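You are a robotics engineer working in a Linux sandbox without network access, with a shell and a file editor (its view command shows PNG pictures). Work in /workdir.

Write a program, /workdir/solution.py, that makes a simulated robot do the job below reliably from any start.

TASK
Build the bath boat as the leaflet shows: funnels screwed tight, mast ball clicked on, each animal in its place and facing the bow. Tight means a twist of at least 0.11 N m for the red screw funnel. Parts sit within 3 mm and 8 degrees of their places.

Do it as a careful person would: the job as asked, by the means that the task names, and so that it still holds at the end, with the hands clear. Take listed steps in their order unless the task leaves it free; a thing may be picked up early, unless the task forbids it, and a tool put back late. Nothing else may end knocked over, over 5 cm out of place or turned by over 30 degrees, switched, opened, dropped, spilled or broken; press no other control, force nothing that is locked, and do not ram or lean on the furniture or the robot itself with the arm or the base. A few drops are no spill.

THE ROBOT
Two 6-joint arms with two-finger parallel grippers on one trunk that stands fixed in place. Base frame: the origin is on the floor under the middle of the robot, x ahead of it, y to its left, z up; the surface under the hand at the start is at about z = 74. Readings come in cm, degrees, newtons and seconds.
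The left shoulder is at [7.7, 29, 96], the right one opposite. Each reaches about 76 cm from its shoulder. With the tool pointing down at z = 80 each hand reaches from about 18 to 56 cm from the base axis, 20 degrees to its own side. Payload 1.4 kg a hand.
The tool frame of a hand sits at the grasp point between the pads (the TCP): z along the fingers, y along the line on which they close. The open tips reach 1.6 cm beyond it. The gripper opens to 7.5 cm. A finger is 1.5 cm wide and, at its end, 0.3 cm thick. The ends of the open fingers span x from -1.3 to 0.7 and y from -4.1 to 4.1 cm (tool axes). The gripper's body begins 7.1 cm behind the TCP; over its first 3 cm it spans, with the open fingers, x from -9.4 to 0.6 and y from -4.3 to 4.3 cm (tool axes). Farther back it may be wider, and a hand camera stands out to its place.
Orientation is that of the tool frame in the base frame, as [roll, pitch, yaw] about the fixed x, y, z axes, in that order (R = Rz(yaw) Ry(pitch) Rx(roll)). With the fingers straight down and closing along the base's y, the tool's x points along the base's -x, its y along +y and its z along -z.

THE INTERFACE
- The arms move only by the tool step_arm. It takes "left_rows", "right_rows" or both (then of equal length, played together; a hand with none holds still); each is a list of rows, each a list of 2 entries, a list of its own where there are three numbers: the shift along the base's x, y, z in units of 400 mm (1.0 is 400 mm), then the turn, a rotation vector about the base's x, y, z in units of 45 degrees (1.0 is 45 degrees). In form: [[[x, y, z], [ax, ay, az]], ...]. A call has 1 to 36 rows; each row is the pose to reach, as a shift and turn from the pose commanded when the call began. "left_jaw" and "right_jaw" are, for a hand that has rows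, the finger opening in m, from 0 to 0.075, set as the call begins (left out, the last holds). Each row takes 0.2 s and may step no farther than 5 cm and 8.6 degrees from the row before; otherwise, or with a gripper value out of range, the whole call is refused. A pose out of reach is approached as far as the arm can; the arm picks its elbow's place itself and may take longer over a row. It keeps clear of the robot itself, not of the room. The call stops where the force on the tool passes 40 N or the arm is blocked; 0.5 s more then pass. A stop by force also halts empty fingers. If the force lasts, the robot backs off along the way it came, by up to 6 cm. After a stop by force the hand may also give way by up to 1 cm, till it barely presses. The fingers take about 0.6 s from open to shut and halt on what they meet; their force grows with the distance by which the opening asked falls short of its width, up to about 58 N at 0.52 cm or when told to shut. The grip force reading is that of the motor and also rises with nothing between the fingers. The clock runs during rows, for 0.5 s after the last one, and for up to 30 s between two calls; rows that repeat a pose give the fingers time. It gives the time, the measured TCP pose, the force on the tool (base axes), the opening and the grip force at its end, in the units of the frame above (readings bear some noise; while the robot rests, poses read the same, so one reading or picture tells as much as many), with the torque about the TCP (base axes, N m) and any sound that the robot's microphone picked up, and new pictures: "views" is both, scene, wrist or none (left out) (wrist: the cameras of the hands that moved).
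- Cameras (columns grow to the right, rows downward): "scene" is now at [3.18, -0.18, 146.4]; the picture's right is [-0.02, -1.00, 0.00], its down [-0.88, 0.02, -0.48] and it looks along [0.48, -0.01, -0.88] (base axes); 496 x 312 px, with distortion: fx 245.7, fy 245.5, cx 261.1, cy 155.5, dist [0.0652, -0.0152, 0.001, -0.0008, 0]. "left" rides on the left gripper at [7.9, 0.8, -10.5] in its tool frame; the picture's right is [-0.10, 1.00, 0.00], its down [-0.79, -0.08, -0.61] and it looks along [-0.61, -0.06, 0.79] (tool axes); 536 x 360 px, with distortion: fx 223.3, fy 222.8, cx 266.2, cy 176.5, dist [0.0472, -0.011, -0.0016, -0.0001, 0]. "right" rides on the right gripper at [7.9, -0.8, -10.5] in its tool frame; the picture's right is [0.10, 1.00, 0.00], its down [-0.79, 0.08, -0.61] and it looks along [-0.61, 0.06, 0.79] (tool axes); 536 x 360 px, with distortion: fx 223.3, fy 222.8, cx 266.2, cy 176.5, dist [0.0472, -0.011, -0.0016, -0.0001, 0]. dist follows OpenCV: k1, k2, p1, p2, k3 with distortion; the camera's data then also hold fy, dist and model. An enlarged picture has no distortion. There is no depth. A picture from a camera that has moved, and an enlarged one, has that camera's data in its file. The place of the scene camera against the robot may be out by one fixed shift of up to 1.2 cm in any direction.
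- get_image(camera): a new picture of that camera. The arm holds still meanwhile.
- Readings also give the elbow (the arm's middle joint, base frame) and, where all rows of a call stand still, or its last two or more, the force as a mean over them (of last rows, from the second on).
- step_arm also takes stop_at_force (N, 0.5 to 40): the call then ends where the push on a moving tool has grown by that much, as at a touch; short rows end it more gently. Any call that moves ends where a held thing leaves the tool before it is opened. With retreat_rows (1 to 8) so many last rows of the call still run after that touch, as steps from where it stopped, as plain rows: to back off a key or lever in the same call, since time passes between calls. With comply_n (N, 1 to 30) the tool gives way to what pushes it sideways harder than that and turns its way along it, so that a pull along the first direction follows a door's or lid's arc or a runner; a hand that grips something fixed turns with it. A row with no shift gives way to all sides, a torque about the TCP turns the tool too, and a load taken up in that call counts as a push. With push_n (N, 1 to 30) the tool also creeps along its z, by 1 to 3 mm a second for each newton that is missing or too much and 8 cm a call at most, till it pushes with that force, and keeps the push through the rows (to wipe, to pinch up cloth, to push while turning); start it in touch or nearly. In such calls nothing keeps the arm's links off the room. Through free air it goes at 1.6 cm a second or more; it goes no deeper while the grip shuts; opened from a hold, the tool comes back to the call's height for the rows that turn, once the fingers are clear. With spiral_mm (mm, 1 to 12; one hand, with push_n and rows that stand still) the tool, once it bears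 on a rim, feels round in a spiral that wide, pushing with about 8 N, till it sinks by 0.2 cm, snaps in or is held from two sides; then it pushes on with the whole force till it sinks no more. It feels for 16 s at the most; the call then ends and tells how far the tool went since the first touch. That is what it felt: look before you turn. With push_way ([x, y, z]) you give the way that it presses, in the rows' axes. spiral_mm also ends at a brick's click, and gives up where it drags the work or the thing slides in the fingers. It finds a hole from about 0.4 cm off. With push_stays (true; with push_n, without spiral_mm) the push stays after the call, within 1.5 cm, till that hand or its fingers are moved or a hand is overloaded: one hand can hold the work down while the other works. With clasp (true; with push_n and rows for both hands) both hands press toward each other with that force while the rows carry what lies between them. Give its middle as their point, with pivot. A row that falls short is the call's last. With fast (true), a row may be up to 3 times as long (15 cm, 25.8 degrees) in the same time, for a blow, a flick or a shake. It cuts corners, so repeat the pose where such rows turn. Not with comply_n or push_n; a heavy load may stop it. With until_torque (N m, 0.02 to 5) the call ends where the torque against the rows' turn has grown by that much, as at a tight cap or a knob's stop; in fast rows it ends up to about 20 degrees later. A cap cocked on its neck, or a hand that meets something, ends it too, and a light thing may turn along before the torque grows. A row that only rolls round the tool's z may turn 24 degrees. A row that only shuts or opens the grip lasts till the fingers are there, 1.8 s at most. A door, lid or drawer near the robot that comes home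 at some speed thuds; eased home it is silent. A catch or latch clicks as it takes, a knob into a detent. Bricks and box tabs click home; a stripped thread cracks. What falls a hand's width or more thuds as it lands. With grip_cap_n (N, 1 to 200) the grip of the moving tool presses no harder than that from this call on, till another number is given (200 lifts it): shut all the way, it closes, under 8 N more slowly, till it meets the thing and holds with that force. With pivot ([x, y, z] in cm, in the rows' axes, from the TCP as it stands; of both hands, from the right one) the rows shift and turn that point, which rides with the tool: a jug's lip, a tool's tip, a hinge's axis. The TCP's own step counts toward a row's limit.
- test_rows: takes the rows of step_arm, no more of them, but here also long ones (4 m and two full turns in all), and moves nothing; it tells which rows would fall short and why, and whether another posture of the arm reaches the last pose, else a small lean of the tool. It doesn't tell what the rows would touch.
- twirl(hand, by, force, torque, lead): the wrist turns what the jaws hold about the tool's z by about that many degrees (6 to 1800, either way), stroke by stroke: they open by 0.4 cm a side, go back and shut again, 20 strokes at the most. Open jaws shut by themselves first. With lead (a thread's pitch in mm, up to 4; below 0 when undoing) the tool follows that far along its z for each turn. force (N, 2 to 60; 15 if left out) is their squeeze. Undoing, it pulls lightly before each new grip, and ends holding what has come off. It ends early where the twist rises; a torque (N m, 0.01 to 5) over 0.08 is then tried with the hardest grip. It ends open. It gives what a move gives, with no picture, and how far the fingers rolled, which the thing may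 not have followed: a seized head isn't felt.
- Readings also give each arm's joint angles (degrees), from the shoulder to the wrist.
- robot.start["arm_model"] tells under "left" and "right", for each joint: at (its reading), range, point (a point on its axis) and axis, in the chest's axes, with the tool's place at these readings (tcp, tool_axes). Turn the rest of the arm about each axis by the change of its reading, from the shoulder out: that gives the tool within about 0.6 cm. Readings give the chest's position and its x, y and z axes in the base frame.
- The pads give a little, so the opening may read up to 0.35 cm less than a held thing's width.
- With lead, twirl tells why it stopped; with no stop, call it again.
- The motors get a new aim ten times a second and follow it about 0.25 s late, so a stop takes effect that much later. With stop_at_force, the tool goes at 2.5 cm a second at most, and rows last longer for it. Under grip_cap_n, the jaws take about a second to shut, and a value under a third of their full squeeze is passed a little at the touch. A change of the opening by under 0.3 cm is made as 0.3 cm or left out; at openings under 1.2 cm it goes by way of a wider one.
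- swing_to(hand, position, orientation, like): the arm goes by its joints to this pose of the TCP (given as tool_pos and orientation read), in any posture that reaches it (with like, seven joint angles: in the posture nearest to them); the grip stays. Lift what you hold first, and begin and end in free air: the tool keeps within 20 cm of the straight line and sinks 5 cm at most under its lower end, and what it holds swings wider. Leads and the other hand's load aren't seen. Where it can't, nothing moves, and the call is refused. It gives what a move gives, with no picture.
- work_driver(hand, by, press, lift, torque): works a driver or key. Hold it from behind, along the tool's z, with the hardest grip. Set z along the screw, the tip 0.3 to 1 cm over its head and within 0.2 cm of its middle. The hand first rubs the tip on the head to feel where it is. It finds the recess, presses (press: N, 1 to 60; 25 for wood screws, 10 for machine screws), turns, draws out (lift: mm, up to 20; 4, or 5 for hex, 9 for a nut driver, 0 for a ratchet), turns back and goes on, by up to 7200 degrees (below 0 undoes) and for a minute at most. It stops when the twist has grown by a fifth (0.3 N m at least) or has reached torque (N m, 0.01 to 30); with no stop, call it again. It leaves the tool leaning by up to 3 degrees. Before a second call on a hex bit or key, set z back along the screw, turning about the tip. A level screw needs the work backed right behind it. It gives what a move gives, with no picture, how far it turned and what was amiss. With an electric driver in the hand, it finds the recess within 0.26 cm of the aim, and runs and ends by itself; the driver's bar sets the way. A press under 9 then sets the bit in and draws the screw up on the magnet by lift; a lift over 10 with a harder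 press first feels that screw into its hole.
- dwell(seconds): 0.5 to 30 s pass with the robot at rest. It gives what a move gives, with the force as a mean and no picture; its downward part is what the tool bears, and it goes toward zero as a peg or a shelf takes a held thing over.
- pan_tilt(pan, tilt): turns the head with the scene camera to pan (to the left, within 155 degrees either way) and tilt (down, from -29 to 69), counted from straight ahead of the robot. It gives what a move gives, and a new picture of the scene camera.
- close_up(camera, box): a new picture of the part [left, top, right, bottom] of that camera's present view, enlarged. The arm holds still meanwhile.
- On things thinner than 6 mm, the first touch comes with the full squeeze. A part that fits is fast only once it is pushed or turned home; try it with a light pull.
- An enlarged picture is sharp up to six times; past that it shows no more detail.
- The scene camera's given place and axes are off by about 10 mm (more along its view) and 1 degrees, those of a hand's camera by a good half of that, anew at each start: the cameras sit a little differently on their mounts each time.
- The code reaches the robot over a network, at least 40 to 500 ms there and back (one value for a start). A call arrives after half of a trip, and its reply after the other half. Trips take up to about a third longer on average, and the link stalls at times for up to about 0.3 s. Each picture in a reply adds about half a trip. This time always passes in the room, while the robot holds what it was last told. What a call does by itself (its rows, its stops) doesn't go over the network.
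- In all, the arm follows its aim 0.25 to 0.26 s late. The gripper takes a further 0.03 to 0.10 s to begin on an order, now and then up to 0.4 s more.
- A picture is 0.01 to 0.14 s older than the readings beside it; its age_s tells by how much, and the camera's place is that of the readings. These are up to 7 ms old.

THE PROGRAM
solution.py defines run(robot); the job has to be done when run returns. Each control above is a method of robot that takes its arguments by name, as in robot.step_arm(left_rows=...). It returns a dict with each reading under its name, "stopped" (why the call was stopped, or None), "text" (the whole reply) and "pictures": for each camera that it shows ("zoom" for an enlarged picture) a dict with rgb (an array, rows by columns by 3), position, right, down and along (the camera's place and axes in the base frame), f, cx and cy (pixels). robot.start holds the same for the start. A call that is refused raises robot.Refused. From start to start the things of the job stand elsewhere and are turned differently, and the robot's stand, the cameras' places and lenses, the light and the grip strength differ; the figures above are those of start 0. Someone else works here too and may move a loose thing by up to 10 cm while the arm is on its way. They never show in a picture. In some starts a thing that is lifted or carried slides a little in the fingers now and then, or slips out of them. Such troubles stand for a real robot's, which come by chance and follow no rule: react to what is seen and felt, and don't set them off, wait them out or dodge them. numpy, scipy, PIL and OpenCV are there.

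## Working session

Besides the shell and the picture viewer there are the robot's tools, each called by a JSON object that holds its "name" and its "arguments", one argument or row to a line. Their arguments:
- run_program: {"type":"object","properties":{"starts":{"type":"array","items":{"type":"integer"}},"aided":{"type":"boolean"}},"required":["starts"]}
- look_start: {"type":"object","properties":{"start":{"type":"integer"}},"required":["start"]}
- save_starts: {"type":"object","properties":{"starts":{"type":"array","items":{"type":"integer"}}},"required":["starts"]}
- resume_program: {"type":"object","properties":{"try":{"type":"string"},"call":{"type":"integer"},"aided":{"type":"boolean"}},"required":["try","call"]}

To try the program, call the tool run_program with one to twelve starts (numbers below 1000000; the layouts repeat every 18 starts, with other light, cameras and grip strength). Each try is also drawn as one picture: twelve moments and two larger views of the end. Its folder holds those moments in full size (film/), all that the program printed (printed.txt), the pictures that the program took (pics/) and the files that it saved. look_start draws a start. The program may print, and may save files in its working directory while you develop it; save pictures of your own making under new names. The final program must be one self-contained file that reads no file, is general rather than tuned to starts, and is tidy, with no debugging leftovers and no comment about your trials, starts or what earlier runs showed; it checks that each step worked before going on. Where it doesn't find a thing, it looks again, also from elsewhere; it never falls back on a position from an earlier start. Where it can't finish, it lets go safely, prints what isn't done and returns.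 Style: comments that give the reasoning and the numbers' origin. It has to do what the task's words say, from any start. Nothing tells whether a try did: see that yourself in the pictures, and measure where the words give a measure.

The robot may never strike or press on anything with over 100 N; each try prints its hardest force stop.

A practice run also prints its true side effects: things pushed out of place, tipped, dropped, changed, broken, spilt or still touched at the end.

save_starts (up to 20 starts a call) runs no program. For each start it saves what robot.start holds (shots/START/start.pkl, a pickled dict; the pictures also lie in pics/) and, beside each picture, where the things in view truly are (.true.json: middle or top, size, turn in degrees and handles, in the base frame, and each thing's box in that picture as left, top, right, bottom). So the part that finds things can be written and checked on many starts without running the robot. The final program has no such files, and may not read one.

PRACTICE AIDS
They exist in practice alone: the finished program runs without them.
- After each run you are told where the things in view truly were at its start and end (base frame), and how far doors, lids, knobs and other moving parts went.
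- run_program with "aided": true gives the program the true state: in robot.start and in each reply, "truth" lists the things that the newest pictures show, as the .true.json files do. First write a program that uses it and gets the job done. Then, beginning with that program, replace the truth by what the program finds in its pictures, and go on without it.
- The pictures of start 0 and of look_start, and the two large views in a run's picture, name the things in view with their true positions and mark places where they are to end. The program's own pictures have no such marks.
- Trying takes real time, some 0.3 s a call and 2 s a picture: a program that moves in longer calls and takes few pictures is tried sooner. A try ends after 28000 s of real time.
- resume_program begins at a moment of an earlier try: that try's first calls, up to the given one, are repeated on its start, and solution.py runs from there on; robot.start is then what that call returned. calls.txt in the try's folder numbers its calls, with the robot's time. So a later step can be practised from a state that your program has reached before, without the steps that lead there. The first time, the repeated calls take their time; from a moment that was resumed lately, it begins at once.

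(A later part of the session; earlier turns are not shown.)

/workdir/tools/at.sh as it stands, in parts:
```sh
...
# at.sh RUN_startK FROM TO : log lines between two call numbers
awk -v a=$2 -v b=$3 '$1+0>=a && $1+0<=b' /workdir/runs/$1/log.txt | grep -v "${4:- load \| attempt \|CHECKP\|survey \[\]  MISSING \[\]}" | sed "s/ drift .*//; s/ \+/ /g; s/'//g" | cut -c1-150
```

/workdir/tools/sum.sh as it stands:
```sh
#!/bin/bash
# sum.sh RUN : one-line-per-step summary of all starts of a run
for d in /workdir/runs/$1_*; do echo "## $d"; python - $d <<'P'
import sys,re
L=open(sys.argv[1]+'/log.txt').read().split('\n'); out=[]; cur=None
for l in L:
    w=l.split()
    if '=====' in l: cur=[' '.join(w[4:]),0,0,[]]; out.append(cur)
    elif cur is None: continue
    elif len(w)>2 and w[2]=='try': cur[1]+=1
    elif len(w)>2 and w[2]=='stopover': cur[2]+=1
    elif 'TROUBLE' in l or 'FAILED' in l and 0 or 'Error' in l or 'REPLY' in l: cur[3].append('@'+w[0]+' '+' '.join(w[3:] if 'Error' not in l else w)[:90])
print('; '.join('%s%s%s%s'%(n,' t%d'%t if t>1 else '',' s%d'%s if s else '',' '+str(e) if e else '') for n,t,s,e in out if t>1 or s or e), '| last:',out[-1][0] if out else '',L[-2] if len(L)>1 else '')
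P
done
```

{"name": "run_program", "arguments": {
  "starts": [68,69,70,71,72,73,74,75,76,77,78,80]
}}

```text
start 68: the program ran to its end; ended at 2555 s after 1503 calls; force stops 0; side effects: none; picture: runs/037_start68/film.png
truly, at the start (base frame, cm): blue boat hull middle [58.7, 4.9, 80.1], turned -94.0 degrees; steel ballast bar middle [48.9, 37.7, 74.8], turned -88.0 degrees; red paddle wheel middle [40.1, 35.6, 76.1], turned 144.0 degrees; cream boat deck middle [42.8, 6.1, 75.4], turned -88.0 degrees; white boat cabin middle [68.8, 29.4, 76.0], turned -144.0 degrees; green cabin roof middle [40.2, 51.0, 74.5], turned 28.0 degrees; brown boat mast middle [38.8, -20.3, 80.3], turned -110.0 degrees; striped lifebuoy middle [31.8, -19.2, 74.6], turned 2.0 degrees; striped lifebuoy middle [54.1, -17.6, 74.6], turned 82.0 degrees; yellow pennant middle [36.4, -28.7, 75.5], turned 57.0 degrees; giraffe body middle [56.0, -42.3, 77.4], turned 51.0 degrees; giraffe head middle [56.8, -26.0, 75.8], turned 102.0 degrees; lion body middle [45.2, -18.4, 76.3], turned -163.0 degrees; lion head middle [34.1, -12.4, 75.8], turned 17.0 degrees; fox body middle [51.7, -34.6, 76.3], turned -98.0 degrees; fox head middle [61.7, -33.2, 75.7], turned -124.0 degrees
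truly, at the end (base frame, cm): blue boat hull middle [38.9, 4.3, 80.1], turned -86.0 degrees; red paddle wheel middle [37.6, 18.8, 77.3], turned 95.0 degrees; cream boat deck middle [39.1, 2.1, 79.9], turned -86.0 degrees; white boat cabin middle [38.5, 9.4, 81.9], turned 94.0 degrees; green cabin roof middle [38.6, 9.5, 84.4], turned -86.0 degrees; brown boat mast middle [39.4, -2.7, 85.2], turned -89.0 degrees; striped lifebuoy middle [39.4, -2.6, 82.3], turned 116.0 degrees; yellow pennant middle [39.3, -1.4, 88.9], turned -85.0 degrees; giraffe body middle [39.8, -7.6, 82.3], turned -86.0 degrees; giraffe head middle [39.8, -8.1, 86.7], turned -85.0 degrees; lion body middle [36.3, 1.7, 81.2], turned 94.0 degrees; lion head middle [36.3, 1.6, 84.5], turned -86.0 degrees; fox body middle [41.9, 2.2, 81.2], turned -175.0 degrees; fox head middle [42.0, 1.6, 84.4], turned -85.0 degrees; red screw funnel middle [38.7, 6.8, 86.7], turned 74.0 degrees; red screw funnel middle [38.3, 12.2, 86.7], turned -159.0 degrees
BUILT

start 69: the program ran to its end; ended at 3093 s after 1437 calls; force stops 0; side effects: boat lion on the floor; picture: runs/037_start69/film.png
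truly, at the start (base frame, cm): blue boat hull middle [53.8, 7.4, 80.1], turned -89.0 degrees; steel ballast bar middle [49.3, 47.1, 74.8], turned 123.0 degrees; red paddle wheel middle [36.1, 26.4, 76.1], turned 164.0 degrees; cream boat deck middle [38.6, 5.0, 75.4], turned -85.0 degrees; white boat cabin middle [64.5, 31.4, 76.0], turned 25.0 degrees; green cabin roof middle [49.3, 29.4, 74.5], turned -167.0 degrees; brown boat mast middle [40.0, -33.1, 80.3], turned -120.0 degrees; striped lifebuoy middle [69.7, 2.2, 74.6], turned 120.0 degrees; striped lifebuoy middle [43.6, -18.9, 74.6], turned 41.0 degrees; yellow pennant middle [67.3, -26.3, 75.5], turned 134.0 degrees; giraffe body middle [46.6, -25.3, 77.4], turned 90.0 degrees; giraffe head middle [57.1, -30.4, 75.8], turned -52.0 degrees; lion body middle [33.0, -29.7, 76.3], turned 13.0 degrees; lion head middle [33.5, -13.8, 75.8], turned -142.0 degrees; fox body middle [64.8, -15.2, 76.3], turned -10.0 degrees; fox head middle [65.0, 16.2, 75.7], turned 61.0 degrees
truly, at the end (base frame, cm): blue boat hull middle [37.0, 4.4, 80.1], turned -93.0 degrees; red paddle wheel middle [37.8, 19.0, 77.3], turned 87.0 degrees; cream boat deck middle [36.9, 2.1, 79.9], turned -93.0 degrees; white boat cabin middle [37.4, 9.6, 81.9], turned -93.0 degrees; green cabin roof middle [37.4, 9.6, 84.4], turned 87.0 degrees; brown boat mast middle [36.7, -2.6, 85.2], turned -78.0 degrees; striped lifebuoy middle [36.7, -2.6, 82.3], turned -2.0 degrees; striped lifebuoy middle [36.8, -2.5, 81.1], turned -39.0 degrees; yellow pennant middle [36.7, -1.2, 88.9], turned -93.0 degrees; giraffe body middle [36.4, -7.6, 82.3], turned -3.0 degrees; giraffe head middle [57.1, -30.4, 75.8], turned -52.0 degrees; lion body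 middle [-5.1, 32.3, 1.4], turned 130.0 degrees; lion head middle [33.5, -13.8, 75.8], turned -142.0 degrees; fox body middle [64.8, -15.2, 76.3], turned -10.0 degrees; fox head middle [65.0, 16.2, 75.7], turned 61.0 degrees; red screw funnel middle [37.4, 12.3, 86.7], turned 176.0 degrees
FAILED ['lion body'] the lion body isn't to be seen

start 70: the program ran to its end; ended at 2445 s after 1480 calls; force stops 0; side effects: none; picture: runs/037_start70/film.png
truly, at the start (base frame, cm): blue boat hull middle [54.1, -5.2, 80.1], turned -90.0 degrees; steel ballast bar middle [35.4, 19.3, 74.8], turned 38.0 degrees; red paddle wheel middle [40.8, 35.2, 76.1], turned -158.0 degrees; cream boat deck middle [38.4, -3.0, 75.4], turned 97.0 degrees; white boat cabin middle [57.1, 25.5, 76.0], turned -111.0 degrees; green cabin roof middle [47.5, 20.6, 74.5], turned 82.0 degrees; brown boat mast middle [48.1, -40.6, 80.3], turned -117.0 degrees; striped lifebuoy middle [49.2, -26.9, 74.6], turned 74.0 degrees; striped lifebuoy middle [57.2, -48.7, 74.6], turned 29.0 degrees; yellow pennant middle [42.0, -26.1, 75.5], turned 120.0 degrees; giraffe body middle [42.3, -31.8, 77.4], turned 173.0 degrees; giraffe head middle [35.2, -43.3, 75.8], turned -109.0 degrees; lion body middle [66.7, -28.6, 76.3], turned 37.0 degrees; lion head middle [67.5, -21.4, 75.8], turned 36.0 degrees; fox body middle [48.7, -49.7, 76.3], turned 148.0 degrees; fox head middle [58.4, -26.3, 75.7], turned 118.0 degrees
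truly, at the end (base frame, cm): blue boat hull middle [34.9, -1.1, 80.1], turned -96.0 degrees; red paddle wheel middle [36.3, 13.4, 77.3], turned 85.0 degrees; cream boat deck middle [34.7, -3.3, 79.9], turned -96.0 degrees; white boat cabin middle [35.4, 4.2, 81.9], turned -96.0 degrees; green cabin roof middle [35.4, 4.1, 84.4], turned 84.0 degrees; brown boat mast middle [34.1, -8.0, 85.2], turned -63.0 degrees; striped lifebuoy middle [33.9, -8.0, 81.1], turned 69.0 degrees; striped lifebuoy middle [34.1, -8.0, 82.3], turned 113.0 degrees; yellow pennant middle [34.2, -6.7, 88.9], turned -94.0 degrees; giraffe body middle [33.7, -13.0, 82.3], turned 85.0 degrees; giraffe head middle [33.7, -13.4, 86.7], turned -94.0 degrees; lion body middle [31.8, -3.1, 81.2], turned -6.0 degrees; lion head middle [31.8, -3.3, 84.5], turned -95.0 degrees; fox body middle [37.4, -3.6, 81.2], turned -96.0 degrees; fox head middle [37.3, -4.1, 84.4], turned -96.0 degrees; red screw funnel middle [35.6, 6.8, 86.7], turned -104.0 degrees
BUILT

start 71: the program ran to its end; ended at 2163 s after 1363 calls; force stops 0; side effects: none; picture: runs/037_start71/film.png
truly, at the start (base frame, cm): blue boat hull middle [55.3, -5.2, 80.1], turned -98.0 degrees; steel ballast bar middle [37.0, 23.7, 74.8], turned 107.0 degrees; red paddle wheel middle [47.4, 40.6, 76.1], turned 56.0 degrees; cream boat deck middle [36.3, -4.8, 75.4], turned -85.0 degrees; white boat cabin middle [54.5, 19.7, 76.0], turned 35.0 degrees; green cabin roof middle [43.9, 20.5, 74.5], turned -90.0 degrees; brown boat mast middle [45.4, -45.2, 80.3], turned -79.0 degrees; striped lifebuoy middle [30.5, -38.2, 74.6], turned 164.0 degrees; striped lifebuoy middle [54.7, -55.6, 74.6], turned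 97.0 degrees; yellow pennant middle [38.1, -24.4, 75.5], turned 159.0 degrees; giraffe body middle [51.1, -41.5, 77.4], turned -37.0 degrees; giraffe head middle [56.5, -29.1, 75.8], turned -123.0 degrees; lion body middle [45.1, -52.0, 76.3], turned 139.0 degrees; lion head middle [38.1, -41.4, 75.8], turned 23.0 degrees; fox body middle [73.1, -35.0, 76.3], turned 179.0 degrees; fox head middle [76.2, -23.2, 75.7], turned -119.0 degrees
truly, at the end (base frame, cm): blue boat hull middle [35.1, 0.4, 80.1], turned -96.0 degrees; red paddle wheel middle [36.7, 14.9, 77.3], turned -96.0 degrees; cream boat deck middle [34.8, -1.8, 79.9], turned -96.0 degrees; white boat cabin middle [35.6, 5.6, 81.9], turned -96.0 degrees; green cabin roof middle [35.6, 5.6, 84.4], turned -96.0 degrees; brown boat mast middle [34.2, -6.6, 85.2], turned -25.0 degrees; striped lifebuoy middle [34.2, -6.6, 81.1], turned 129.0 degrees; striped lifebuoy middle [34.1, -6.5, 82.3], turned -53.0 degrees; yellow pennant middle [34.4, -5.2, 88.9], turned -96.0 degrees; giraffe body middle [33.7, -11.5, 82.3], turned -96.0 degrees; giraffe head middle [33.7, -11.9, 86.7], turned -96.0 degrees; lion body middle [32.0, -1.7, 81.2], turned -96.0 degrees; lion head middle [31.9, -1.9, 84.5], turned -96.0 degrees; fox body middle [37.6, -2.3, 81.2], turned 84.0 degrees; fox head middle [37.5, -2.8, 84.4], turned -96.0 degrees; red screw funnel middle [35.9, 8.3, 86.7], turned 79.0 degrees
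BUILT

start 72: the program ran to its end; ended at 2249 s after 1349 calls; force stops 0; side effects: none; picture: runs/037_start72/film.png
truly, at the start (base frame, cm): blue boat hull middle [51.8, -2.7, 80.1], turned -97.0 degrees; steel ballast bar middle [49.9, 30.5, 74.8], turned -75.0 degrees; red paddle wheel middle [24.3, 23.5, 76.1], turned 135.0 degrees; cream boat deck middle [28.9, -2.5, 75.4], turned 102.0 degrees; white boat cabin middle [48.1, 40.9, 76.0], turned 56.0 degrees; green cabin roof middle [36.1, 32.1, 74.5], turned -123.0 degrees; brown boat mast middle [43.3, -48.2, 80.3], turned -65.0 degrees; striped lifebuoy middle [33.2, -48.1, 74.6], turned 124.0 degrees; striped lifebuoy middle [39.0, -42.7, 74.6], turned 176.0 degrees; yellow pennant middle [49.4, -34.1, 75.5], turned -26.0 degrees; giraffe body middle [49.1, -25.3, 77.4], turned -117.0 degrees; giraffe head middle [23.9, -24.6, 75.8], turned -31.0 degrees; lion body middle [33.7, -29.8, 76.3], turned -132.0 degrees; lion head middle [22.2, -31.6, 75.8], turned -106.0 degrees; fox body middle [45.3, -41.5, 76.3], turned -164.0 degrees; fox head middle [66.9, -38.8, 75.7], turned 4.0 degrees
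truly, at the end (base frame, cm): blue boat hull middle [35.0, -1.4, 80.1], turned -96.0 degrees; red paddle wheel middle [36.7, 13.1, 77.3], turned -97.0 degrees; cream boat deck middle [34.8, -3.6, 79.9], turned -96.0 degrees; white boat cabin middle [35.6, 3.8, 81.9], turned -96.0 degrees; green cabin roof middle [35.6, 3.8, 84.4], turned 84.0 degrees; brown boat mast middle [34.3, -8.4, 85.2], turned -17.0 degrees; striped lifebuoy middle [34.1, -8.4, 82.3], turned -174.0 degrees; yellow pennant middle [34.4, -7.0, 88.9], turned -96.0 degrees; giraffe body middle [33.7, -13.2, 82.3], turned 173.0 degrees; giraffe head middle [33.7, -13.6, 86.7], turned -96.0 degrees; lion body middle [32.1, -3.4, 81.2], turned -6.0 degrees; lion head middle [32.1, -3.5, 84.5], turned -97.0 degrees; fox body middle [37.6, -4.0, 81.2], turned -97.0 degrees; fox head middle [37.6, -4.6, 84.4], turned -97.0 degrees; red screw funnel middle [35.9, 6.5, 86.7], turned 31.0 degrees; red screw funnel middle [35.3, 1.1, 86.7], turned -141.0 degrees
BUILT

start 73: the program ran to its end; ended at 2257 s after 1398 calls; force stops 0; side effects: none; picture: runs/037_start73/film.png
truly, at the start (base frame, cm): blue boat hull middle [64.5, -5.6, 80.1], turned 11.0 degrees; steel ballast bar middle [60.0, 19.1, 74.8], turned 126.0 degrees; red paddle wheel middle [49.1, 41.6, 76.1], turned 153.0 degrees; cream boat deck middle [35.4, -7.0, 75.4], turned -91.0 degrees; white boat cabin middle [37.1, 18.9, 76.0], turned -28.0 degrees; green cabin roof middle [50.2, 23.2, 74.5], turned -130.0 degrees; brown boat mast middle [32.4, -33.8, 80.3], turned -82.0 degrees; striped lifebuoy middle [36.1, -44.2, 74.6], turned 106.0 degrees; striped lifebuoy middle [74.3, -38.6, 74.6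], turned 105.0 degrees; yellow pennant middle [51.4, -24.5, 75.5], turned 179.0 degrees; giraffe body middle [54.4, -32.5, 77.4], turned -3.0 degrees; giraffe head middle [47.2, -49.6, 75.8], turned -119.0 degrees; lion body middle [71.9, -22.8, 76.3], turned -42.0 degrees; lion head middle [44.1, -39.5, 75.8], turned -35.0 degrees; fox body middle [44.5, -25.1, 76.3], turned -58.0 degrees; fox head middle [51.6, 11.4, 75.7], turned 6.0 degrees
truly, at the end (base frame, cm): blue boat hull middle [34.3, -4.0, 80.1], turned -91.0 degrees; red paddle wheel middle [34.3, 10.6, 77.3], turned 90.0 degrees; cream boat deck middle [34.3, -6.2, 79.9], turned -90.0 degrees; white boat cabin middle [34.4, 1.2, 81.9], turned -91.0 degrees; green cabin roof middle [34.4, 1.3, 84.4], turned 89.0 degrees; brown boat mast middle [34.2, -11.0, 85.2], turned -52.0 degrees; striped lifebuoy middle [34.1, -11.0, 82.3], turned 165.0 degrees; yellow pennant middle [34.2, -9.6, 88.9], turned -92.0 degrees; giraffe body middle [34.2, -16.0, 82.3], turned 90.0 degrees; giraffe head middle [34.2, -16.4, 86.7], turned -90.0 degrees; lion body middle [31.5, -6.3, 81.2], turned -179.0 degrees; lion head middle [31.5, -6.5, 84.5], turned -89.0 degrees; fox body middle [37.1, -6.4, 81.2], turned -90.0 degrees; fox head middle [37.1, -6.9, 84.4], turned -90.0 degrees; red screw funnel middle [34.3, -1.4, 86.7], turned -50.0 degrees; red screw funnel middle [34.3, 4.0, 86.7], turned -10.0 degrees
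BUILT

start 74: the program ran to its end; ended at 2796 s after 1503 calls; force stops 0; side effects: none; picture: runs/037_start74/film.png
truly, at the start (base frame, cm): blue boat hull middle [51.8, -6.9, 80.1], turned -94.0 degrees; steel ballast bar middle [27.6, 24.1, 74.8], turned -97.0 degrees; cream boat deck middle [35.4, -5.9, 75.4], turned -82.0 degrees; white boat cabin middle [33.8, 32.5, 76.0], turned -16.0 degrees; green cabin roof middle [37.1, 21.5, 74.5], turned 35.0 degrees; brown boat mast middle [39.4, -37.2, 80.3], turned -83.0 degrees; striped lifebuoy middle [38.8, -43.4, 74.6], turned 113.0 degrees; striped lifebuoy middle [66.0, -27.5, 74.6], turned -107.0 degrees; yellow pennant middle [37.1, -31.1, 75.5], turned -140.0 degrees; giraffe body middle [45.5, -45.0, 77.4], turned -128.0 degrees; giraffe head middle [48.1, -57.9, 75.8], turned 165.0 degrees; lion body middle [48.4, -28.3, 76.3], turned 144.0 degrees; lion head middle [68.5, -35.1, 75.8], turned 3.0 degrees; fox body middle [51.2, -34.5, 76.3], turned 91.0 degrees; fox head middle [28.6, -41.1, 75.7], turned 52.0 degrees; red screw funnel middle [45.6, 14.1, 75.8], turned 12.0 degrees
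truly, at the end (base frame, cm): blue boat hull middle [34.9, -0.5, 80.1], turned -97.0 degrees; red paddle wheel middle [36.7, 14.0, 77.3], turned -97.0 degrees; cream boat deck middle [34.6, -2.7, 79.9], turned -97.0 degrees; white boat cabin middle [35.6, 4.7, 81.9], turned -97.0 degrees; green cabin roof middle [35.6, 4.8, 84.4], turned -97.0 degrees; brown boat mast middle [34.1, -7.5, 85.2], turned -31.0 degrees; striped lifebuoy middle [34.1, -7.4, 82.3], turned -70.0 degrees; yellow pennant middle [34.3, -6.1, 88.9], turned -97.0 degrees; giraffe body middle [33.4, -12.2, 82.3], turned 172.0 degrees; giraffe head middle [33.4, -12.6, 86.7], turned -98.0 degrees; lion body middle [31.9, -2.4, 81.2], turned 174.0 degrees; lion head middle [31.9, -2.6, 84.5], turned -96.0 degrees; fox body middle [37.4, -3.1, 81.2], turned -7.0 degrees; fox head middle [37.3, -3.7, 84.4], turned -97.0 degrees; red screw funnel middle [35.2, 2.0, 86.7], turned 67.0 degrees; red screw funnel middle [35.9, 7.4, 86.7], turned -95.0 degrees
BUILT

start 75: the program ran to its end; ended at 2262 s after 1409 calls; force stops 0; side effects: none; picture: runs/037_start75/film.png
truly, at the start (base frame, cm): blue boat hull middle [60.9, -5.7, 80.1], turned -82.0 degrees; steel ballast bar middle [65.2, 35.8, 74.8], turned 32.0 degrees; red paddle wheel middle [64.0, 25.9, 76.1], turned -119.0 degrees; cream boat deck middle [43.2, -6.0, 75.4], turned -83.0 degrees; white boat cabin middle [54.8, 41.0, 76.0], turned -131.0 degrees; green cabin roof middle [52.1, 20.6, 74.5], turned 102.0 degrees; brown boat mast middle [51.6, -41.7, 80.3], turned -116.0 degrees; striped lifebuoy middle [47.1, -24.8, 74.6], turned -173.0 degrees; striped lifebuoy middle [71.0, -46.4, 74.6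], turned -52.0 degrees; yellow pennant middle [39.1, -43.1, 75.5], turned 54.0 degrees; giraffe body middle [54.0, -36.4, 77.4], turned -10.0 degrees; giraffe head middle [73.5, -33.0, 75.8], turned 20.0 degrees; lion body middle [63.3, -31.3, 76.3], turned -92.0 degrees; lion head middle [55.0, -30.3, 75.8], turned -4.0 degrees; fox body middle [40.6, -29.8, 76.3], turned -96.0 degrees; fox head middle [49.3, -30.0, 75.7], turned 175.0 degrees
truly, at the end (base frame, cm): blue boat hull middle [39.6, -0.6, 80.1], turned -97.0 degrees; red paddle wheel middle [41.5, 13.8, 77.3], turned 83.0 degrees; cream boat deck middle [39.3, -2.8, 79.9], turned -98.0 degrees; white boat cabin middle [40.3, 4.6, 81.9], turned 83.0 degrees; green cabin roof middle [40.4, 4.6, 84.4], turned 82.0 degrees; brown boat mast middle [38.7, -7.5, 85.2], turned -19.0 degrees; striped lifebuoy middle [38.7, -7.6, 82.3], turned 101.0 degrees; yellow pennant middle [38.8, -6.1, 88.9], turned -98.0 degrees; giraffe body middle [38.0, -12.4, 82.3], turned 82.0 degrees; giraffe head middle [38.0, -12.8, 86.7], turned -97.0 degrees; lion body middle [36.5, -2.5, 81.2], turned -97.0 degrees; lion head middle [36.5, -2.6, 84.5], turned -96.0 degrees; fox body middle [42.1, -3.2, 81.2], turned -97.0 degrees; fox head middle [42.1, -3.6, 84.4], turned -97.0 degrees; red screw funnel middle [40.7, 7.3, 86.7], turned 174.0 degrees; red screw funnel middle [40.0, 1.9, 86.7], turned 162.0 degrees
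BUILT

start 76: the program ran to its end; ended at 1171 s after 699 calls; force stops 0; side effects: none; picture: runs/037_start76/film.png
truly, at the start (base frame, cm): blue boat hull middle [64.1, 3.7, 80.1], turned -180.0 degrees; steel ballast bar middle [68.1, 32.7, 74.8], turned 60.0 degrees; red paddle wheel middle [33.9, 26.0, 76.1], turned -10.0 degrees; cream boat deck middle [38.8, 5.0, 75.4], turned -90.0 degrees; white boat cabin middle [60.1, 24.2, 76.0], turned -25.0 degrees; green cabin roof middle [49.4, 39.8, 74.5], turned -65.0 degrees; brown boat mast middle [37.2, -20.9, 80.3], turned -104.0 degrees; striped lifebuoy middle [35.7, -35.4, 74.6], turned -80.0 degrees; striped lifebuoy middle [52.6, -31.2, 74.6], turned -163.0 degrees; yellow pennant middle [61.3, -40.1, 75.5], turned 52.0 degrees; giraffe body middle [49.8, -10.4, 77.4], turned -150.0 degrees; giraffe head middle [44.0, -22.4, 75.8], turned -167.0 degrees; lion body middle [50.2, -43.5, 76.3], turned -132.0 degrees; lion head middle [45.4, -15.8, 75.8], turned -169.0 degrees; fox body middle [62.4, -9.2, 76.3], turned -78.0 degrees; fox head middle [61.4, -16.6, 75.7], turned -100.0 degrees
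truly, at the end (base frame, cm): blue boat hull middle [35.1, -0.1, 80.1], turned -90.0 degrees; steel ballast bar middle [68.1, 32.7, 74.8], turned 60.0 degrees; red paddle wheel middle [35.4, 14.5, 79.2], turned -106.0 degrees; cream boat deck middle [51.2, 6.2, 75.4], turned -75.0 degrees; white boat cabin middle [60.1, 24.2, 76.0], turned -25.0 degrees; green cabin roof middle [49.4, 39.8, 74.5], turned -65.0 degrees; brown boat mast middle [37.2, -20.9, 80.3], turned -104.0 degrees; striped lifebuoy middle [35.7, -35.4, 74.6], turned -80.0 degrees; striped lifebuoy middle [52.6, -31.2, 74.6], turned -163.0 degrees; yellow pennant middle [61.3, -40.1, 75.5], turned 52.0 degrees; giraffe body middle [49.8, -10.4, 77.4], turned -150.0 degrees; giraffe head middle [44.0, -22.4, 75.8], turned -167.0 degrees; lion body middle [50.2, -43.5, 76.3], turned -132.0 degrees; lion head middle [45.4, -15.8, 75.8], turned -169.0 degrees; fox body middle [62.4, -9.2, 76.3], turned -78.0 degrees; fox head middle [61.4, -16.6, 75.7], turned -100.0 degrees
FAILED ['wheel'] the wheel isn't to be seen

start 77: the program ran to its end; ended at 2552 s after 1345 calls; force stops 0; side effects: none; picture: runs/037_start77/film.png
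truly, at the start (base frame, cm): blue boat hull middle [52.9, 5.1, 80.1], turned -91.0 degrees; steel ballast bar middle [35.3, 24.9, 74.8], turned 69.0 degrees; red paddle wheel middle [36.4, 34.7, 76.1], turned -117.0 degrees; cream boat deck middle [38.0, 5.0, 75.4], turned -87.0 degrees; white boat cabin middle [64.3, 19.5, 76.0], turned 102.0 degrees; green cabin roof middle [57.2, 32.1, 74.5], turned 80.0 degrees; brown boat mast middle [32.5, -23.5, 80.3], turned -77.0 degrees; striped lifebuoy middle [59.0, -29.3, 74.6], turned -159.0 degrees; striped lifebuoy middle [56.8, -18.2, 74.6], turned 106.0 degrees; yellow pennant middle [39.6, -36.6, 75.5], turned 158.0 degrees; giraffe body middle [66.6, 2.9, 77.4], turned 78.0 degrees; giraffe head middle [63.8, -19.8, 75.8], turned -74.0 degrees; lion body middle [48.5, -31.5, 76.3], turned -162.0 degrees; lion head middle [70.1, -3.8, 75.8], turned 159.0 degrees; fox body middle [37.5, -12.9, 76.3], turned -115.0 degrees; fox head middle [39.2, -18.8, 75.7], turned 162.0 degrees
truly, at the end (base frame, cm): blue boat hull middle [33.9, 6.2, 80.1], turned -100.0 degrees; red paddle wheel middle [36.6, 20.5, 77.3], turned 80.0 degrees; cream boat deck middle [33.6, 4.0, 79.9], turned -100.0 degrees; white boat cabin middle [34.9, 11.4, 81.9], turned 80.0 degrees; green cabin roof middle [34.8, 11.4, 84.4], turned 80.0 degrees; brown boat mast middle [32.8, -0.8, 85.2], turned -41.0 degrees; striped lifebuoy middle [32.8, -0.8, 82.3], turned -125.0 degrees; striped lifebuoy middle [32.9, -0.8, 81.1], turned 126.0 degrees; yellow pennant middle [33.0, 0.5, 88.9], turned -100.0 degrees; giraffe body middle [31.9, -5.6, 82.3], turned 80.0 degrees; giraffe head middle [31.8, -6.0, 86.7], turned -101.0 degrees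; lion body middle [30.8, 4.4, 81.2], turned 80.0 degrees; lion head middle [30.8, 4.3, 84.5], turned -99.0 degrees; fox body middle [36.4, 3.4, 81.2], turned 170.0 degrees; fox head middle [36.3, 2.9, 84.4], turned -100.0 degrees; red screw funnel middle [35.3, 14.1, 86.7], turned -82.0 degrees
BUILT

start 78: the program ran to its end; ended at 2745 s after 1527 calls; force stops 0; side effects: none; picture: runs/037_start78/film.png
truly, at the start (base frame, cm): blue boat hull middle [68.9, -3.7, 80.1], turned 5.0 degrees; steel ballast bar middle [45.8, 17.7, 74.8], turned 117.0 degrees; red paddle wheel middle [34.8, 21.2, 76.1], turned -168.0 degrees; cream boat deck middle [37.6, -1.2, 75.4], turned -87.0 degrees; white boat cabin middle [49.4, 32.9, 76.0], turned 6.0 degrees; green cabin roof middle [61.6, 25.9, 74.5], turned 60.0 degrees; brown boat mast middle [54.8, -41.4, 80.3], turned -116.0 degrees; striped lifebuoy middle [68.4, -39.7, 74.6], turned 166.0 degrees; striped lifebuoy middle [43.0, -26.0, 74.6], turned 90.0 degrees; yellow pennant middle [43.8, -33.3, 75.5], turned 24.0 degrees; giraffe body middle [50.0, -52.6, 77.4], turned -162.0 degrees; giraffe head middle [36.3, -28.2, 75.8], turned 119.0 degrees; lion body middle [56.4, -27.6, 76.3], turned 6.0 degrees; lion head middle [56.9, -48.6, 75.8], turned -34.0 degrees; fox body middle [76.3, -27.2, 76.3], turned -169.0 degrees; fox head middle [67.7, -23.6, 75.7], turned -79.0 degrees
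truly, at the end (base frame, cm): blue boat hull middle [33.9, -2.7, 80.1], turned -91.0 degrees; red paddle wheel middle [34.2, 11.8, 77.3], turned 89.0 degrees; cream boat deck middle [33.9, -4.9, 79.9], turned -91.0 degrees; white boat cabin middle [34.0, 2.5, 81.9], turned -91.0 degrees; green cabin roof middle [34.1, 2.5, 84.4], turned -91.0 degrees; brown boat mast middle [33.7, -9.7, 85.2], turned -71.0 degrees; striped lifebuoy middle [33.9, -9.6, 82.3], turned 136.0 degrees; striped lifebuoy middle [33.7, -9.8, 81.1], turned 46.0 degrees; yellow pennant middle [33.8, -8.4, 88.9], turned -93.0 degrees; giraffe body middle [33.7, -14.6, 82.3], turned -91.0 degrees; giraffe head middle [33.7, -15.1, 86.7], turned -91.0 degrees; lion body middle [31.1, -4.9, 81.2], turned 180.0 degrees; lion head middle [31.1, -5.0, 84.5], turned -91.0 degrees; fox body middle [36.6, -5.1, 81.2], turned 179.0 degrees; fox head middle [36.6, -5.6, 84.4], turned -91.0 degrees; red screw funnel middle [34.0, -0.2, 86.7], turned 149.0 degrees
BUILT

start 80: the program ran to its end; ended at 2135 s after 1315 calls; force stops 0; side effects: none; picture: runs/037_start80/film.png
truly, at the start (base frame, cm): blue boat hull middle [64.3, 2.7, 80.1], turned -2.0 degrees; steel ballast bar middle [54.9, 38.0, 74.8], turned 69.0 degrees; red paddle wheel middle [27.6, 27.8, 76.1], turned 56.0 degrees; cream boat deck middle [32.5, 2.8, 75.4], turned -89.0 degrees; white boat cabin middle [38.8, 43.5, 76.0], turned 27.0 degrees; green cabin roof middle [52.9, 21.6, 74.5], turned -142.0 degrees; brown boat mast middle [37.1, -33.2, 80.3], turned -99.0 degrees; striped lifebuoy middle [32.8, -17.0, 74.6], turned -100.0 degrees; striped lifebuoy middle [31.0, -25.2, 74.6], turned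 163.0 degrees; yellow pennant middle [47.4, -30.4, 75.5], turned 130.0 degrees; giraffe body middle [56.1, -8.3, 77.4], turned -39.0 degrees; giraffe head middle [45.0, -18.0, 75.8], turned -173.0 degrees; lion body middle [62.6, -37.0, 76.3], turned 119.0 degrees; lion head middle [55.3, -33.8, 75.8], turned 11.0 degrees; fox body middle [53.3, -15.6, 76.3], turned 30.0 degrees; fox head middle [38.2, -43.1, 75.7], turned -171.0 degrees
truly, at the end (base frame, cm): blue boat hull middle [33.9, 3.8, 80.1], turned -98.0 degrees; red paddle wheel middle [35.8, 18.2, 77.3], turned -98.0 degrees; cream boat deck middle [33.7, 1.5, 79.9], turned -98.0 degrees; white boat cabin middle [34.7, 8.9, 81.9], turned -98.0 degrees; green cabin roof middle [34.7, 8.9, 84.4], turned 82.0 degrees; brown boat mast middle [33.1, -3.2, 85.2], turned -48.0 degrees; striped lifebuoy middle [33.1, -3.2, 82.3], turned 70.0 degrees; striped lifebuoy middle [33.2, -3.3, 81.1], turned 96.0 degrees; yellow pennant middle [33.2, -1.8, 88.9], turned -96.0 degrees; giraffe body middle [32.4, -8.1, 82.3], turned 172.0 degrees; giraffe head middle [32.3, -8.5, 86.7], turned -97.0 degrees; lion body middle [30.9, 1.8, 81.2], turned -97.0 degrees; lion head middle [30.9, 1.7, 84.5], turned -96.0 degrees; fox body middle [36.5, 1.0, 81.2], turned 82.0 degrees; fox head middle [36.4, 0.5, 84.4], turned -97.0 degrees; red screw funnel middle [34.3, 6.3, 86.7], turned 177.0 degrees
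BUILT
```

```bash
cd /workdir; tools/sum.sh 037 | cut -c1-600
```

```text
## /workdir/runs/037_start68
ballast t2; cabin s1; funnel ["@862 a funnel doesn't get tight"]; ball ["@1063 the ball isn't where it was", '@1080 the fingers missed the ball', '@1134 heard: snap']; lion body s1; lion head s1; end ["@1465 the pennant doesn't point aft"] | last: end 1503 2555 end, real 2526 s
## /workdir/runs/037_start69
ballast t2; mast t2; buoy s1; ball t2 ['@1011 heard: snap']; lion body s1 ['@1096 the left arm stopped short (stopped in row 6 (left hand): the held thing left the tool; th', '@1100 something has been moved', "@1162 the lion body isn't to be seen", "@1216 the lion body isn't to be seen", "@1277 the lion body isn't to be seen", "@1344 the lion body isn't to be seen", '@1352 heard: thud, thud', "@1354 the lion body isn't where it was", "@1395 the lion body isn't to be seen", "@1436 the lion body isn't to be seen"] | last: lion body 1437 3093 end, real 2852 s
## /workdir/runs/037_start70
wheel ["@210 the wheel isn't to be seen"]; ballast t4; mast ["@818 the boat isn't where it was"]; ball t16 ["@1057 the ball doesn't find its place", '@1109 heard: snap']; lion body s1; lion head s1; fox head s1 | last: end 1480 2445 end, real 2472 s
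## /workdir/runs/037_start71
deck t2 ['@273 the right arm stopped short (stopped in row 7 (right hand): the held thing left the tool; ', "@285 the deck isn't where it was"]; ball t3 ['@1008 heard: snap']; lion body t2; fox body s1; fox head s1 | last: end 1363 2162 end, real 2217 s
## /workdir/runs/037_start72
ballast t5; ball t2 ['@977 heard: snap']; lion body s1; lion head s1; fox head s1 | last: end 1349 2248 end, real 2240 s
## /workdir/runs/037_start73
wheel ["@191 the wheel isn't where it was"]; ballast t5 s1; buoy s1; ball ['@1035 heard: snap']; lion body t2 s1; lion head s1 | last: end 1398 2257 end, real 2281 s
## /workdir/runs/037_start74
ballast t2; funnel t2 ["@861 a funnel doesn't get tight"]; mast t2; ball s1 ['@1129 heard: snap']; lion body t2 s1; lion head s1; fox head s1 | last: end 1503 2796 end, real 2710 s
## /workdir/runs/037_start75
ballast t4 s1 ['@236 something has been moved']; mast t2; buoy s1; ball ['@1065 heard: snap']; lion body t2; giraffe head s1; lion head s1; end ["@1371 the pennant doesn't point aft"] | last: end 1409 2262 end, real 2246 s
## /workdir/runs/037_start76
setup ['@100 the deck or the hull has been moved']; wheel ['@292 the left arm stopped short (stopped in row 15 (left hand): the held thing left the tool; t', "@301 the wheel isn't in the fingers", "@380 the wheel isn't to be seen", "@427 the wheel isn't to be seen", "@485 the wheel isn't to be seen", "@553 the wheel isn't to be seen", "@603 the wheel isn't to be seen", "@654 the wheel isn't to be seen", "@698 the wheel isn't to be seen"] | last: wheel  699 1171 end, real 805 s
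## /workdir/runs/037_start77
ballast t2; cabin s1; mast ['@795 the boat has been moved']; ball ['@986 heard: snap']; giraffe body s1; giraffe head s1; lion head s1; fox head t2 | last: end 1345 2552 end, real 2466 s
## /workdir/runs/037_start78
hull s1 ["@130 the deck isn't where it was"]; ballast t11; ball t2 ['@1050 heard: snap']; lion body s1; fox body t2 s2 ["@1201 the fingers don't get round the fox body", "@1213 the fingers don't get round the fox body"]; lion head s1; fox head s1; end ["@1489 the pennant doesn't point aft"] | last: end 1527 2745 end, real 2635 s
## /workdir/runs/037_start80
ballast t2; ball ['@963 heard: snap']; lion body s1; lion head s1; fox head t3 | last: end 1315 2135 end, real 2210 s
```

```bash
cd /workdir && awk '/===== 15/{f=1} f' runs/037_start69/log.txt | sed "s/ drift .*//; s/ \+/ /g; s/'//g; s/MISSING.*//" | cut -c1-170 | head -50
```

```text
1055 2213 ===== 15 lion body
1061 2228 refind lion body 0.80 [ 0.14 -0.05 0. ] [-0. -0. 0.3] 0.01
1064 2236 come down lion body [ 0.06 0.02 -0. ]
1065 2238 grip lion body right 0.55 tilt 20.00 miss [ 0.06 0.01 -0.02] width 2.80 2.65 [ -1. 15. 129. 20. -10. -28.]
1068 2241 load lion body 0.86 [-0.22 0.01 0.02] [ 0.1 -1.3 0.7]
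1068 2241 stopover lion body [51.2 0. 74. ] y45.0 l0.0 inf 5.32
1070 2252 observer left -5.56 [-3. 40. 86. 0. 44. 31.]
1076 2260 load lion body 0.69 [ 0.06 0.02 -0.02] [-0.3 1. -0.1]
1084 2273 confirm lion body [ 0.07 -0.17 -0. ] 0.00 -0.01 0.80
1090 2296 refind lion body 0.86 [-0.05 -0.27 0. ] [0. 0. 0.3] 0.00
1093 2304 come down lion body [-0.13 0.05 -0.45]
1094 2307 come down lion body [ 0.28 -0.09 0.39]
1095 2310 come down lion body [-0.43 0.1 -0.59]
1096 2312 STOPPED stopped in row 6 (left hand): the held thing left the tool; the commanded pose is now the measured one
1096 2312 TROUBLE the left arm stopped short (stopped in row 6 (left hand): the held thing left the tool; the commanded pose is now the measured one)
1100 2320 share lion body 0.01 was 0.92
1100 2320 TROUBLE something has been moved
1102 2320 survey [] 
1103 2320 survey [] lion body 0.28 
1104 2320 lost lion body [30.72 62.43 74. ] y0.4 l0.0 [array([31. , 62.25, 74. ])]
1107 2331 inspect lion body [31. 62.25 74. ] 0.00 [37.31 60.92 75.39] y-90.7 l89.9
1111 2340 survey [] 
1111 2340 survey [] 
1112 2340 lost lion body [30.72 62.43 74. ] y0.4 l0.0 [array([54.15, -2.18, 74. ])]
1116 2357 inspect lion body [54.15 -2.18 74. ] 0.00 [30.72 62.43 74. ] y0.4 l0.0
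1120 2366 survey [] 
1120 2366 survey [] 
1121 2366 lost lion body [30.72 62.43 74. ] y0.4 l0.0 [array([86.18, 24.05, 74. ]), array([84.17, 36.41, 74. ])]
1126 2379 survey [] 
1126 2379 survey [] 
1127 2379 lost lion body [30.72 62.43 74. ] y0.4 l0.0 [array([38.28, 34.63, 74. ])]
1130 2386 inspect lion body [38.28 34.63 74. ] 0.34 [42.47 34.45 78.71] y-116.8 l177.6
1130 2386 observer right -6.67 [ 40. 64. 34. 30. -22. -15.]
1136 2396 inspect2 lion body 0.18 [40.67 33.9 79.99] y-113.9 l168.2
1141 2411 survey [] 
1141 2411 survey [] 
1142 2411 lost lion body [30.72 62.43 74. ] y0.4 l0.0 []
1147 2425 survey [] 
1147 2425 survey [] 
1148 2425 lost lion body [30.72 62.43 74. ] y0.4 l0.0 [array([80.57, 15.58, 74. ]), array([60.94, 25.39, 74. ]), array([79.36, 30.16, 74. ])]
1151 2436 inspect lion body [60.94 25.39 74. ] 0.00 [61. 19.21 75.38] y129.8 l89.8
1154 2443 inspect lion body [79.36 30.16 74. ] 0.14 [81.59 27.93 75.34] y-111.6 l88.8
1159 2456 survey [] 
1159 2456 survey [] 
1160 2456 lost lion body [30.72 62.43 74. ] y0.4 l0.0 [array([81.9 , 27.06, 74. ]), array([80.14, 38.24, 74. ]), array([11607.28, 18368.16, 74. ])]
1162 2456 TROUBLE the lion body isnt to be seen
1165 2465 survey [] 
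1166 2465 survey [] lion body 0.25 
1167 2465 lost lion body [30.24 62.77 74. ] y22.5 l0.0 [array([31.25, 63.75, 74. ])]
1170 2474 inspect lion body [31.25 63.75 74. ] 0.00 [30.24 62.77 74. ] y22.5 l0.0
```

```bash
cd /workdir && sed -n 1084,1101p runs/037_start69/calls.txt | cut -c1-100; ls runs/037_start69/fits | awk '$0>="1076" && $0<="1112"' | tr '\n' ' '; cat tools/v.py; sed -n '/^def all_kinds/,$p' src/35_parts.py | grep -n "body" 
```

```text
1084 2275.7 s close_up
1085 2280.9 s step_arm
1086 2286.5 s step_arm
1087 2291.7 s step_arm
1088 2293.5 s step_arm
1089 2296.1 s step_arm
1090 2296.6 s close_up
1091 2299.7 s step_arm
1092 2301.9 s step_arm
1093 2304.5 s step_arm
1094 2307.1 s step_arm
1095 2309.7 s step_arm
1096 2312.1 s step_arm
1097 2314.6 s step_arm
1098 2320.0 s step_arm
1099 2320.5 s close_up
1100 2321.2 s close_up
1101 2322.0 s close_up
# v.py RUN name1 name2 ... : stack overlay pictures into pics/a.png
import cv2,numpy as np,glob,sys
d=glob.glob('/workdir/runs/%s*'%sys.argv[1])[0] if '/' not in sys.argv[1] else sys.argv[1]
ims=[cv2.imread(sorted(glob.glob(f'{d}/fits/*{n}*')+glob.glob(f'{d}/pics/{n}*.png')+glob.glob(f'{d}/film/{n}*.png'))[-1]) for n in sys.argv[2:]]
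rows=[[]]
for i in ims:
    if sum(x.shape[1] for x in rows[-1])+i.shape[1]>2200: rows.append([])
    rows[-1].append(i)
rows=[np.hstack([np.pad(x,((0,max(y.shape[0] for y in r)-x.shape[0]),(0,0),(0,0))) for x in r]) for r in rows if r]
w=max(r.shape[1] for r in rows)
cv2.imwrite('/workdir/pics/a.png',np.vstack([np.pad(r,((0,0),(0,w-r.shape[1]),(0,0))) for r in rows]))
36:        kinds[animal + ' body'], kinds[animal + ' head'] = body_kind(animal), head_kind(animal)
```

```bash
cd /workdir && cat src/45_arm.py | sed -n 1,224p
```

```text
# --------------------------------------------------------------------------
# One arm: where its hand truly is, and how to move it against its friction
# --------------------------------------------------------------------------

class Trouble(Exception):
    """A move didn't go as planned; the step it belongs to looks again and starts over."""


class Failure(Exception):
    """A step can't be done, and trying again won't help."""


class Stopped(Trouble):
    """The robot ended a call early."""


SETBACKS = (Trouble, ValueError)   # a fit that is left without data raises ValueError


class Arm:
    # A sliding joint trails its command by this much (measured in slow back-and-forth moves).
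    BAND = np.radians([0.3, 0.58, 0.4, 0.48, 0.53, 0.45])
    # Ways to back up with shoulder, elbow and wrist so that each turns far enough to slide.
    BACKINGS = np.radians(list(itertools.product(np.arange(-3, -0.9, 0.1), np.arange(-3, -0.5, 0.15),
                                                 np.arange(0.8, 5, 0.15))))
    # Sag and friction make a stroke miss by no more than this (cm, rad); beyond it the hand has met something.
    MOST_BIAS = np.array([0.4, 0.4, 0.7, 0.02, 0.02, 0.02])
    # The joints' stiffness in N m per rad, from how far they give under a push.
    STIFFNESS = np.array([80.0, 80, 80, 10, 10, 10])
    USUAL_GRAVITY = np.array([0, 8, 5.5, 0.2, 0, 0])
    # What calibration finds: six joint offsets, the sag of shoulder and elbow per N m, and the
    # shift (cm) and tilt of the arm's foot. Their usual values, and how far they may be off.
    USUAL_ERRORS = np.radians([0] * 6 + [0.05, 0.05] + [0] * 5)
    ERROR_SPREAD = np.concatenate([np.radians([0.5, 0.5, 0.5, 3, 3, 3, 0.03, 0.04]), (1.2, 0.5, 0.4), (0.01, 0.01)])

    def __init__(self, robot, side):
        start = robot.start
        self.robot, self.side, self.sign = robot, side, 1 if side == 'left' else -1
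        self.linkage = Linkage(start['arm_model'][side], np.array(start['chest position']))
        self.errors = self.USUAL_ERRORS.copy()
        self.drift = np.zeros(6)      # what the last look added to the hand's pose, good nearby
        self.drift_at = np.zeros(3)
        self.bias = np.zeros(6)       # added to commands: shift in base axes, turn in tool axes
        self.free_bias = np.zeros(6)  # the same without a load
        self.hand = Frame(np.eye(4), shape=hand_shape())
        self.fingers = [Frame(np.eye(4), self.hand, shape=finger_shape(s)) for s in (1, -1)]
        self.forearm = Frame(np.eye(4), shape=Shape().prism(circle(4.5, n=8), -3, 28, 'any'))
        self.trail = collections.deque(maxlen=80)   # the latest commands
        self.cornered = False         # the robot has held the arm back from itself
        self.shunned = []             # postures in which the present step has gone wrong
        self.fumbles = 0              # how often the held part has failed to find its place
        self.held = self.load_doubt = self.load_support = self.load_width = self.taken_at = None
        self.take_readings(start)
        self.aim, self.target = self.linkage.forward(self.q), self.q.copy()
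        self.nominal_mount = inverse(self.aim) @ camera_pose(start['pictures'][side])
        self.camera = Frame(self.nominal_mount, self.hand)

    # ---- the hand's true pose ----

    def error_terms(self, q):
        """How the offsets and the sag tell on the six joints."""
        load = self.linkage.gravity(q) - self.USUAL_GRAVITY
        return np.column_stack([np.eye(6), np.diag(load)[:, 1:3]])

    def footing(self):
        base = self.linkage.base
        return pose(base + self.errors[8:11], rotation((*self.errors[11:], 0))) @ pose(-base)

    def modelled(self, q):
        return self.footing() @ self.linkage.forward(q + self.error_terms(q) @ self.errors[:8])

    def jacobian(self, q, point=None):
        """The linkage's, for the true arm and a true point."""
        return self.linkage.jacobian(q + self.errors[:6], point if point is None else point - self.errors[8:11])

    def error_jacobian(self, q, point):
        """How each calibrated error moves a point that rides with the hand."""
        tilts = np.vstack([np.cross(np.eye(3)[:2], point - self.linkage.base).T, np.eye(3)[:, :2]])
        return np.column_stack([self.jacobian(q, point) @ self.error_terms(q), np.eye(6)[:, :3], tilts])

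    def posture(self, T):
        """Joint readings at which the hand truly is at T."""
        near = length(T[:3, 3] - self.drift_at) < 14
        q = self.linkage.backward(inverse(self.footing()) @ (nudged(T, -self.drift) if near else T))
        return q - self.error_terms(q) @ self.errors[:8]

    def postures(self, poses):
        """The same for many poses, without the small terms."""
        return self.linkage.backward(inverse(self.footing()) @ poses) - self.errors[:6]

    def take_readings(self, reply):
        roll, pitch, yaw = reply[self.side + '_orientation']
        self.q = self.linkage.backward(
            pose(reply[self.side + '_tool_pos'], about('z', yaw) @ about('y', pitch) @ about('x', roll)))
        self.opening = reply[self.side + '_grip_width']
        self.twist = reply[self.side + '_wrist_torque'][2]
        self.update_frames()

    def update_frames(self):
        T = self.modelled(self.q)
        if length(T[:3, 3] - self.drift_at) > 14:
            self.drift = np.zeros(6)
        self.hand.local = nudged(T, self.drift)
        for finger, side in zip(self.fingers, (1, -1)):
            finger.local = pose((0, side * self.opening / 2, 0))
        elbow = self.linkage.joints(self.q)[1]
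        self.forearm.local = pose(elbow, turns(2, self.q[0]) @ turns(1, self.q[1] + self.q[2]))

    def keep_drift(self):
        """Remember where a fit has put the hand."""
        drift = difference(self.hand.local, self.modelled(self.q))
        if length(drift - self.drift) > 1e-6:
            self.drift, self.drift_at = drift, self.hand.local[:3, 3].copy()

    # ---- motion ----

    def send(self, commands, **options):
        """Play joint commands, one a row."""
        poses = [self.aim]
        self.trail.extend(commands)
        for T in self.linkage.forward(np.array(commands)):
            q = self.linkage.backward(pose(T[:3, 3] + self.bias[:3], T[:3, :3] @ rotation(self.bias[3:])))
            T = self.linkage.forward(np.clip(q, Linkage.LOW - 0.05, Linkage.HIGH + 0.05))
            last, d = poses[-1], difference(T, poses[-1])
            n = int(max(length(d[:3]) / 4.8, math.degrees(length(d[3:])) / 8.3)) + 1   # a row's limits
            poses += [between(last, T, (k + 1) / n) for k in range(n)]
        poses = poses[1:]
        while poses:
            moves = [difference(T, self.aim) for T in poses[:36]]
            moves = list(itertools.takewhile(lambda d: length(d[3:]) < 2.8, moves))
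            rows = [[list(d[:3] / 40), list(np.degrees(d[3:]) / 45)] for d in moves]
            try:
                reply = self.robot.step_arm(**{self.side + '_rows': rows}, **options)
            except self.robot.Refused as refusal:
                self.settle()
                raise Trouble(f'a move was refused ({refusal})')
            self.aim, poses = poses[len(rows) - 1], poses[len(rows):]
            self.take_readings(reply)
            self.cornered = any('out of reach' in key for key in reply)
            if reply['stopped'] or self.cornered:
                self.aim = self.linkage.forward(self.q)   # after a stop, the robot's own aim is about there
                self.settle()
                raise Stopped(f"the {self.side} arm stopped short ({reply['stopped'] or 'out of reach'})")
        return reply

    def back_off(self):
        """3 cm back along the last rows. At the edge of what the robot allows, any other way may fall short too."""
        way = np.array(self.trail)
        gaps = np.linalg.norm(self.linkage.forward(way)[:, :3, 3] - self.aim[:3, 3], axis=1)
        clear = np.flatnonzero(gaps[:gaps.argmin()] > 3)
        self.shunned.append(way[-1])
        if len(clear):
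            self.follow([way[clear[-1]]] * 2)

    def bearing(self, force):
        """What the joints' commands need on top for the TCP to bear straight down with that
        force (N). Simply aiming below the work would also push it sideways."""
        return -force / 100 * self.jacobian(self.q)[2] / self.STIFFNESS

    def follow(self, postures, force=0.0, **options):
        """Go through postures, each joint led by its friction band while it has to move."""
        postures = np.array(postures)
        steps = np.diff(np.vstack([self.target, postures]), axis=0)
        moving = np.abs(steps).sum(0) > math.radians(0.2)
        reply = self.send(postures + np.sign(steps) * moving * self.BAND + self.bearing(force), **options)
        self.target = postures[-1]
        return reply

    def travel(self, corners, pace=3.0, **options):
        """Go by the joints through these postures, easing in and out, at pace cm a row at most."""
        corners = np.array([self.target] + list(corners))
        places = self.linkage.forward(corners)[:, :3, 3]
        spans = np.maximum(np.linalg.norm(np.diff(places, axis=0), axis=1) / pace,
                           np.degrees(np.abs(np.diff(corners, axis=0))).max(1) / (2 * pace)) + 1e-6
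        marks = np.concatenate([[0], np.cumsum(spans)])
        t = np.arange(1, int(marks[-1]) + 5)
        speed = np.minimum(1, np.minimum(t, t[::-1]) / 4)
        at = np.cumsum(speed) / speed.sum() * marks[-1]
        self.follow(np.column_stack([np.interp(at, marks, column) for column in corners.T]), **options)

    def slide(self, T, pace=0.6, **options):
        """A straight line to the true pose T, at pace cm a row."""
        A, B = self.linkage.forward(self.target), self.linkage.forward(self.posture(T))
        d = difference(B, A)
        n = int(max(length(d[:3]), math.degrees(length(d[3:])) / 4) / pace) + 2
        self.follow([self.linkage.backward(between(A, B, (k + 1) / n)) for k in range(n)], **options)

    def stroke(self, T, rise=1.2, free=True, tip=None):
        """Arrive exactly. From rest the joints break loose by half a degree at a time, but a
        short brisk stroke in which every joint slides ends within about 0.4 mm each time. So
        the hand backs up by rise and comes down again, while azimuth and wrist move against
        each other so that the tip keeps to its line. In free air the miss is learnt."""
        q = self.posture(T)
        J = turns(2, -q[0]) @ self.jacobian(q, tip)[:3]   # outward, sideways and upward
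        out, _, up = J[:, 1:4] @ self.BACKINGS.T
        back = np.radians([0.45, 0, 0, 0, 0, 1])
        back[1:4] = self.BACKINGS[np.argmin((out / 0.05) ** 2 + ((up - rise) / 0.15) ** 2
                                            + (self.BACKINGS.sum(1) / 0.03) ** 2)]
        back[4] = np.clip(-(J[1] @ back) / J[1, 4], -0.03, 0.03)
        lead = np.sign(back) * self.BAND
        top = q + back
        self.send([(self.target + top) / 2 + lead, top + lead, top + lead]
                  + [q + back * share - lead for share in (0.8, 0.6, 0.4, 0.2, 0)])
        self.target = q
        miss = difference(self.linkage.forward(q), self.linkage.forward(self.q))
        trace('stroke', self, miss, np.degrees(self.q - q).round(1), np.degrees(back).round(1))
        if free:
            gain = np.where(np.abs(miss) > [0.15] * 3 + [0.01] * 3, 0.9, 0.5)
            miss *= gain
            self.bias = np.clip(self.bias + np.concatenate([miss[:3], miss[3:] @ self.hand.T[:3, :3]]),
                                -self.MOST_BIAS, self.MOST_BIAS)

    def bear(self, forces):
        """Bears down where the hand stands, with one force a row."""
        return self.send([self.target + self.bearing(force) for force in forces])

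    def settle(self):
        """Take the place where the arm stands as its target, so that it no longer presses."""
        self.target = self.q.copy()

    def set_jaws(self, opening, rows=4, **options):
        """Open or shut (cm) without moving; the joints' commands go to the middle of their bands."""
        options[self.side + '_jaw'] = float(np.clip(opening, 0, 7.5)) / 100
        return self.send([self.target] * rows, **options)
```

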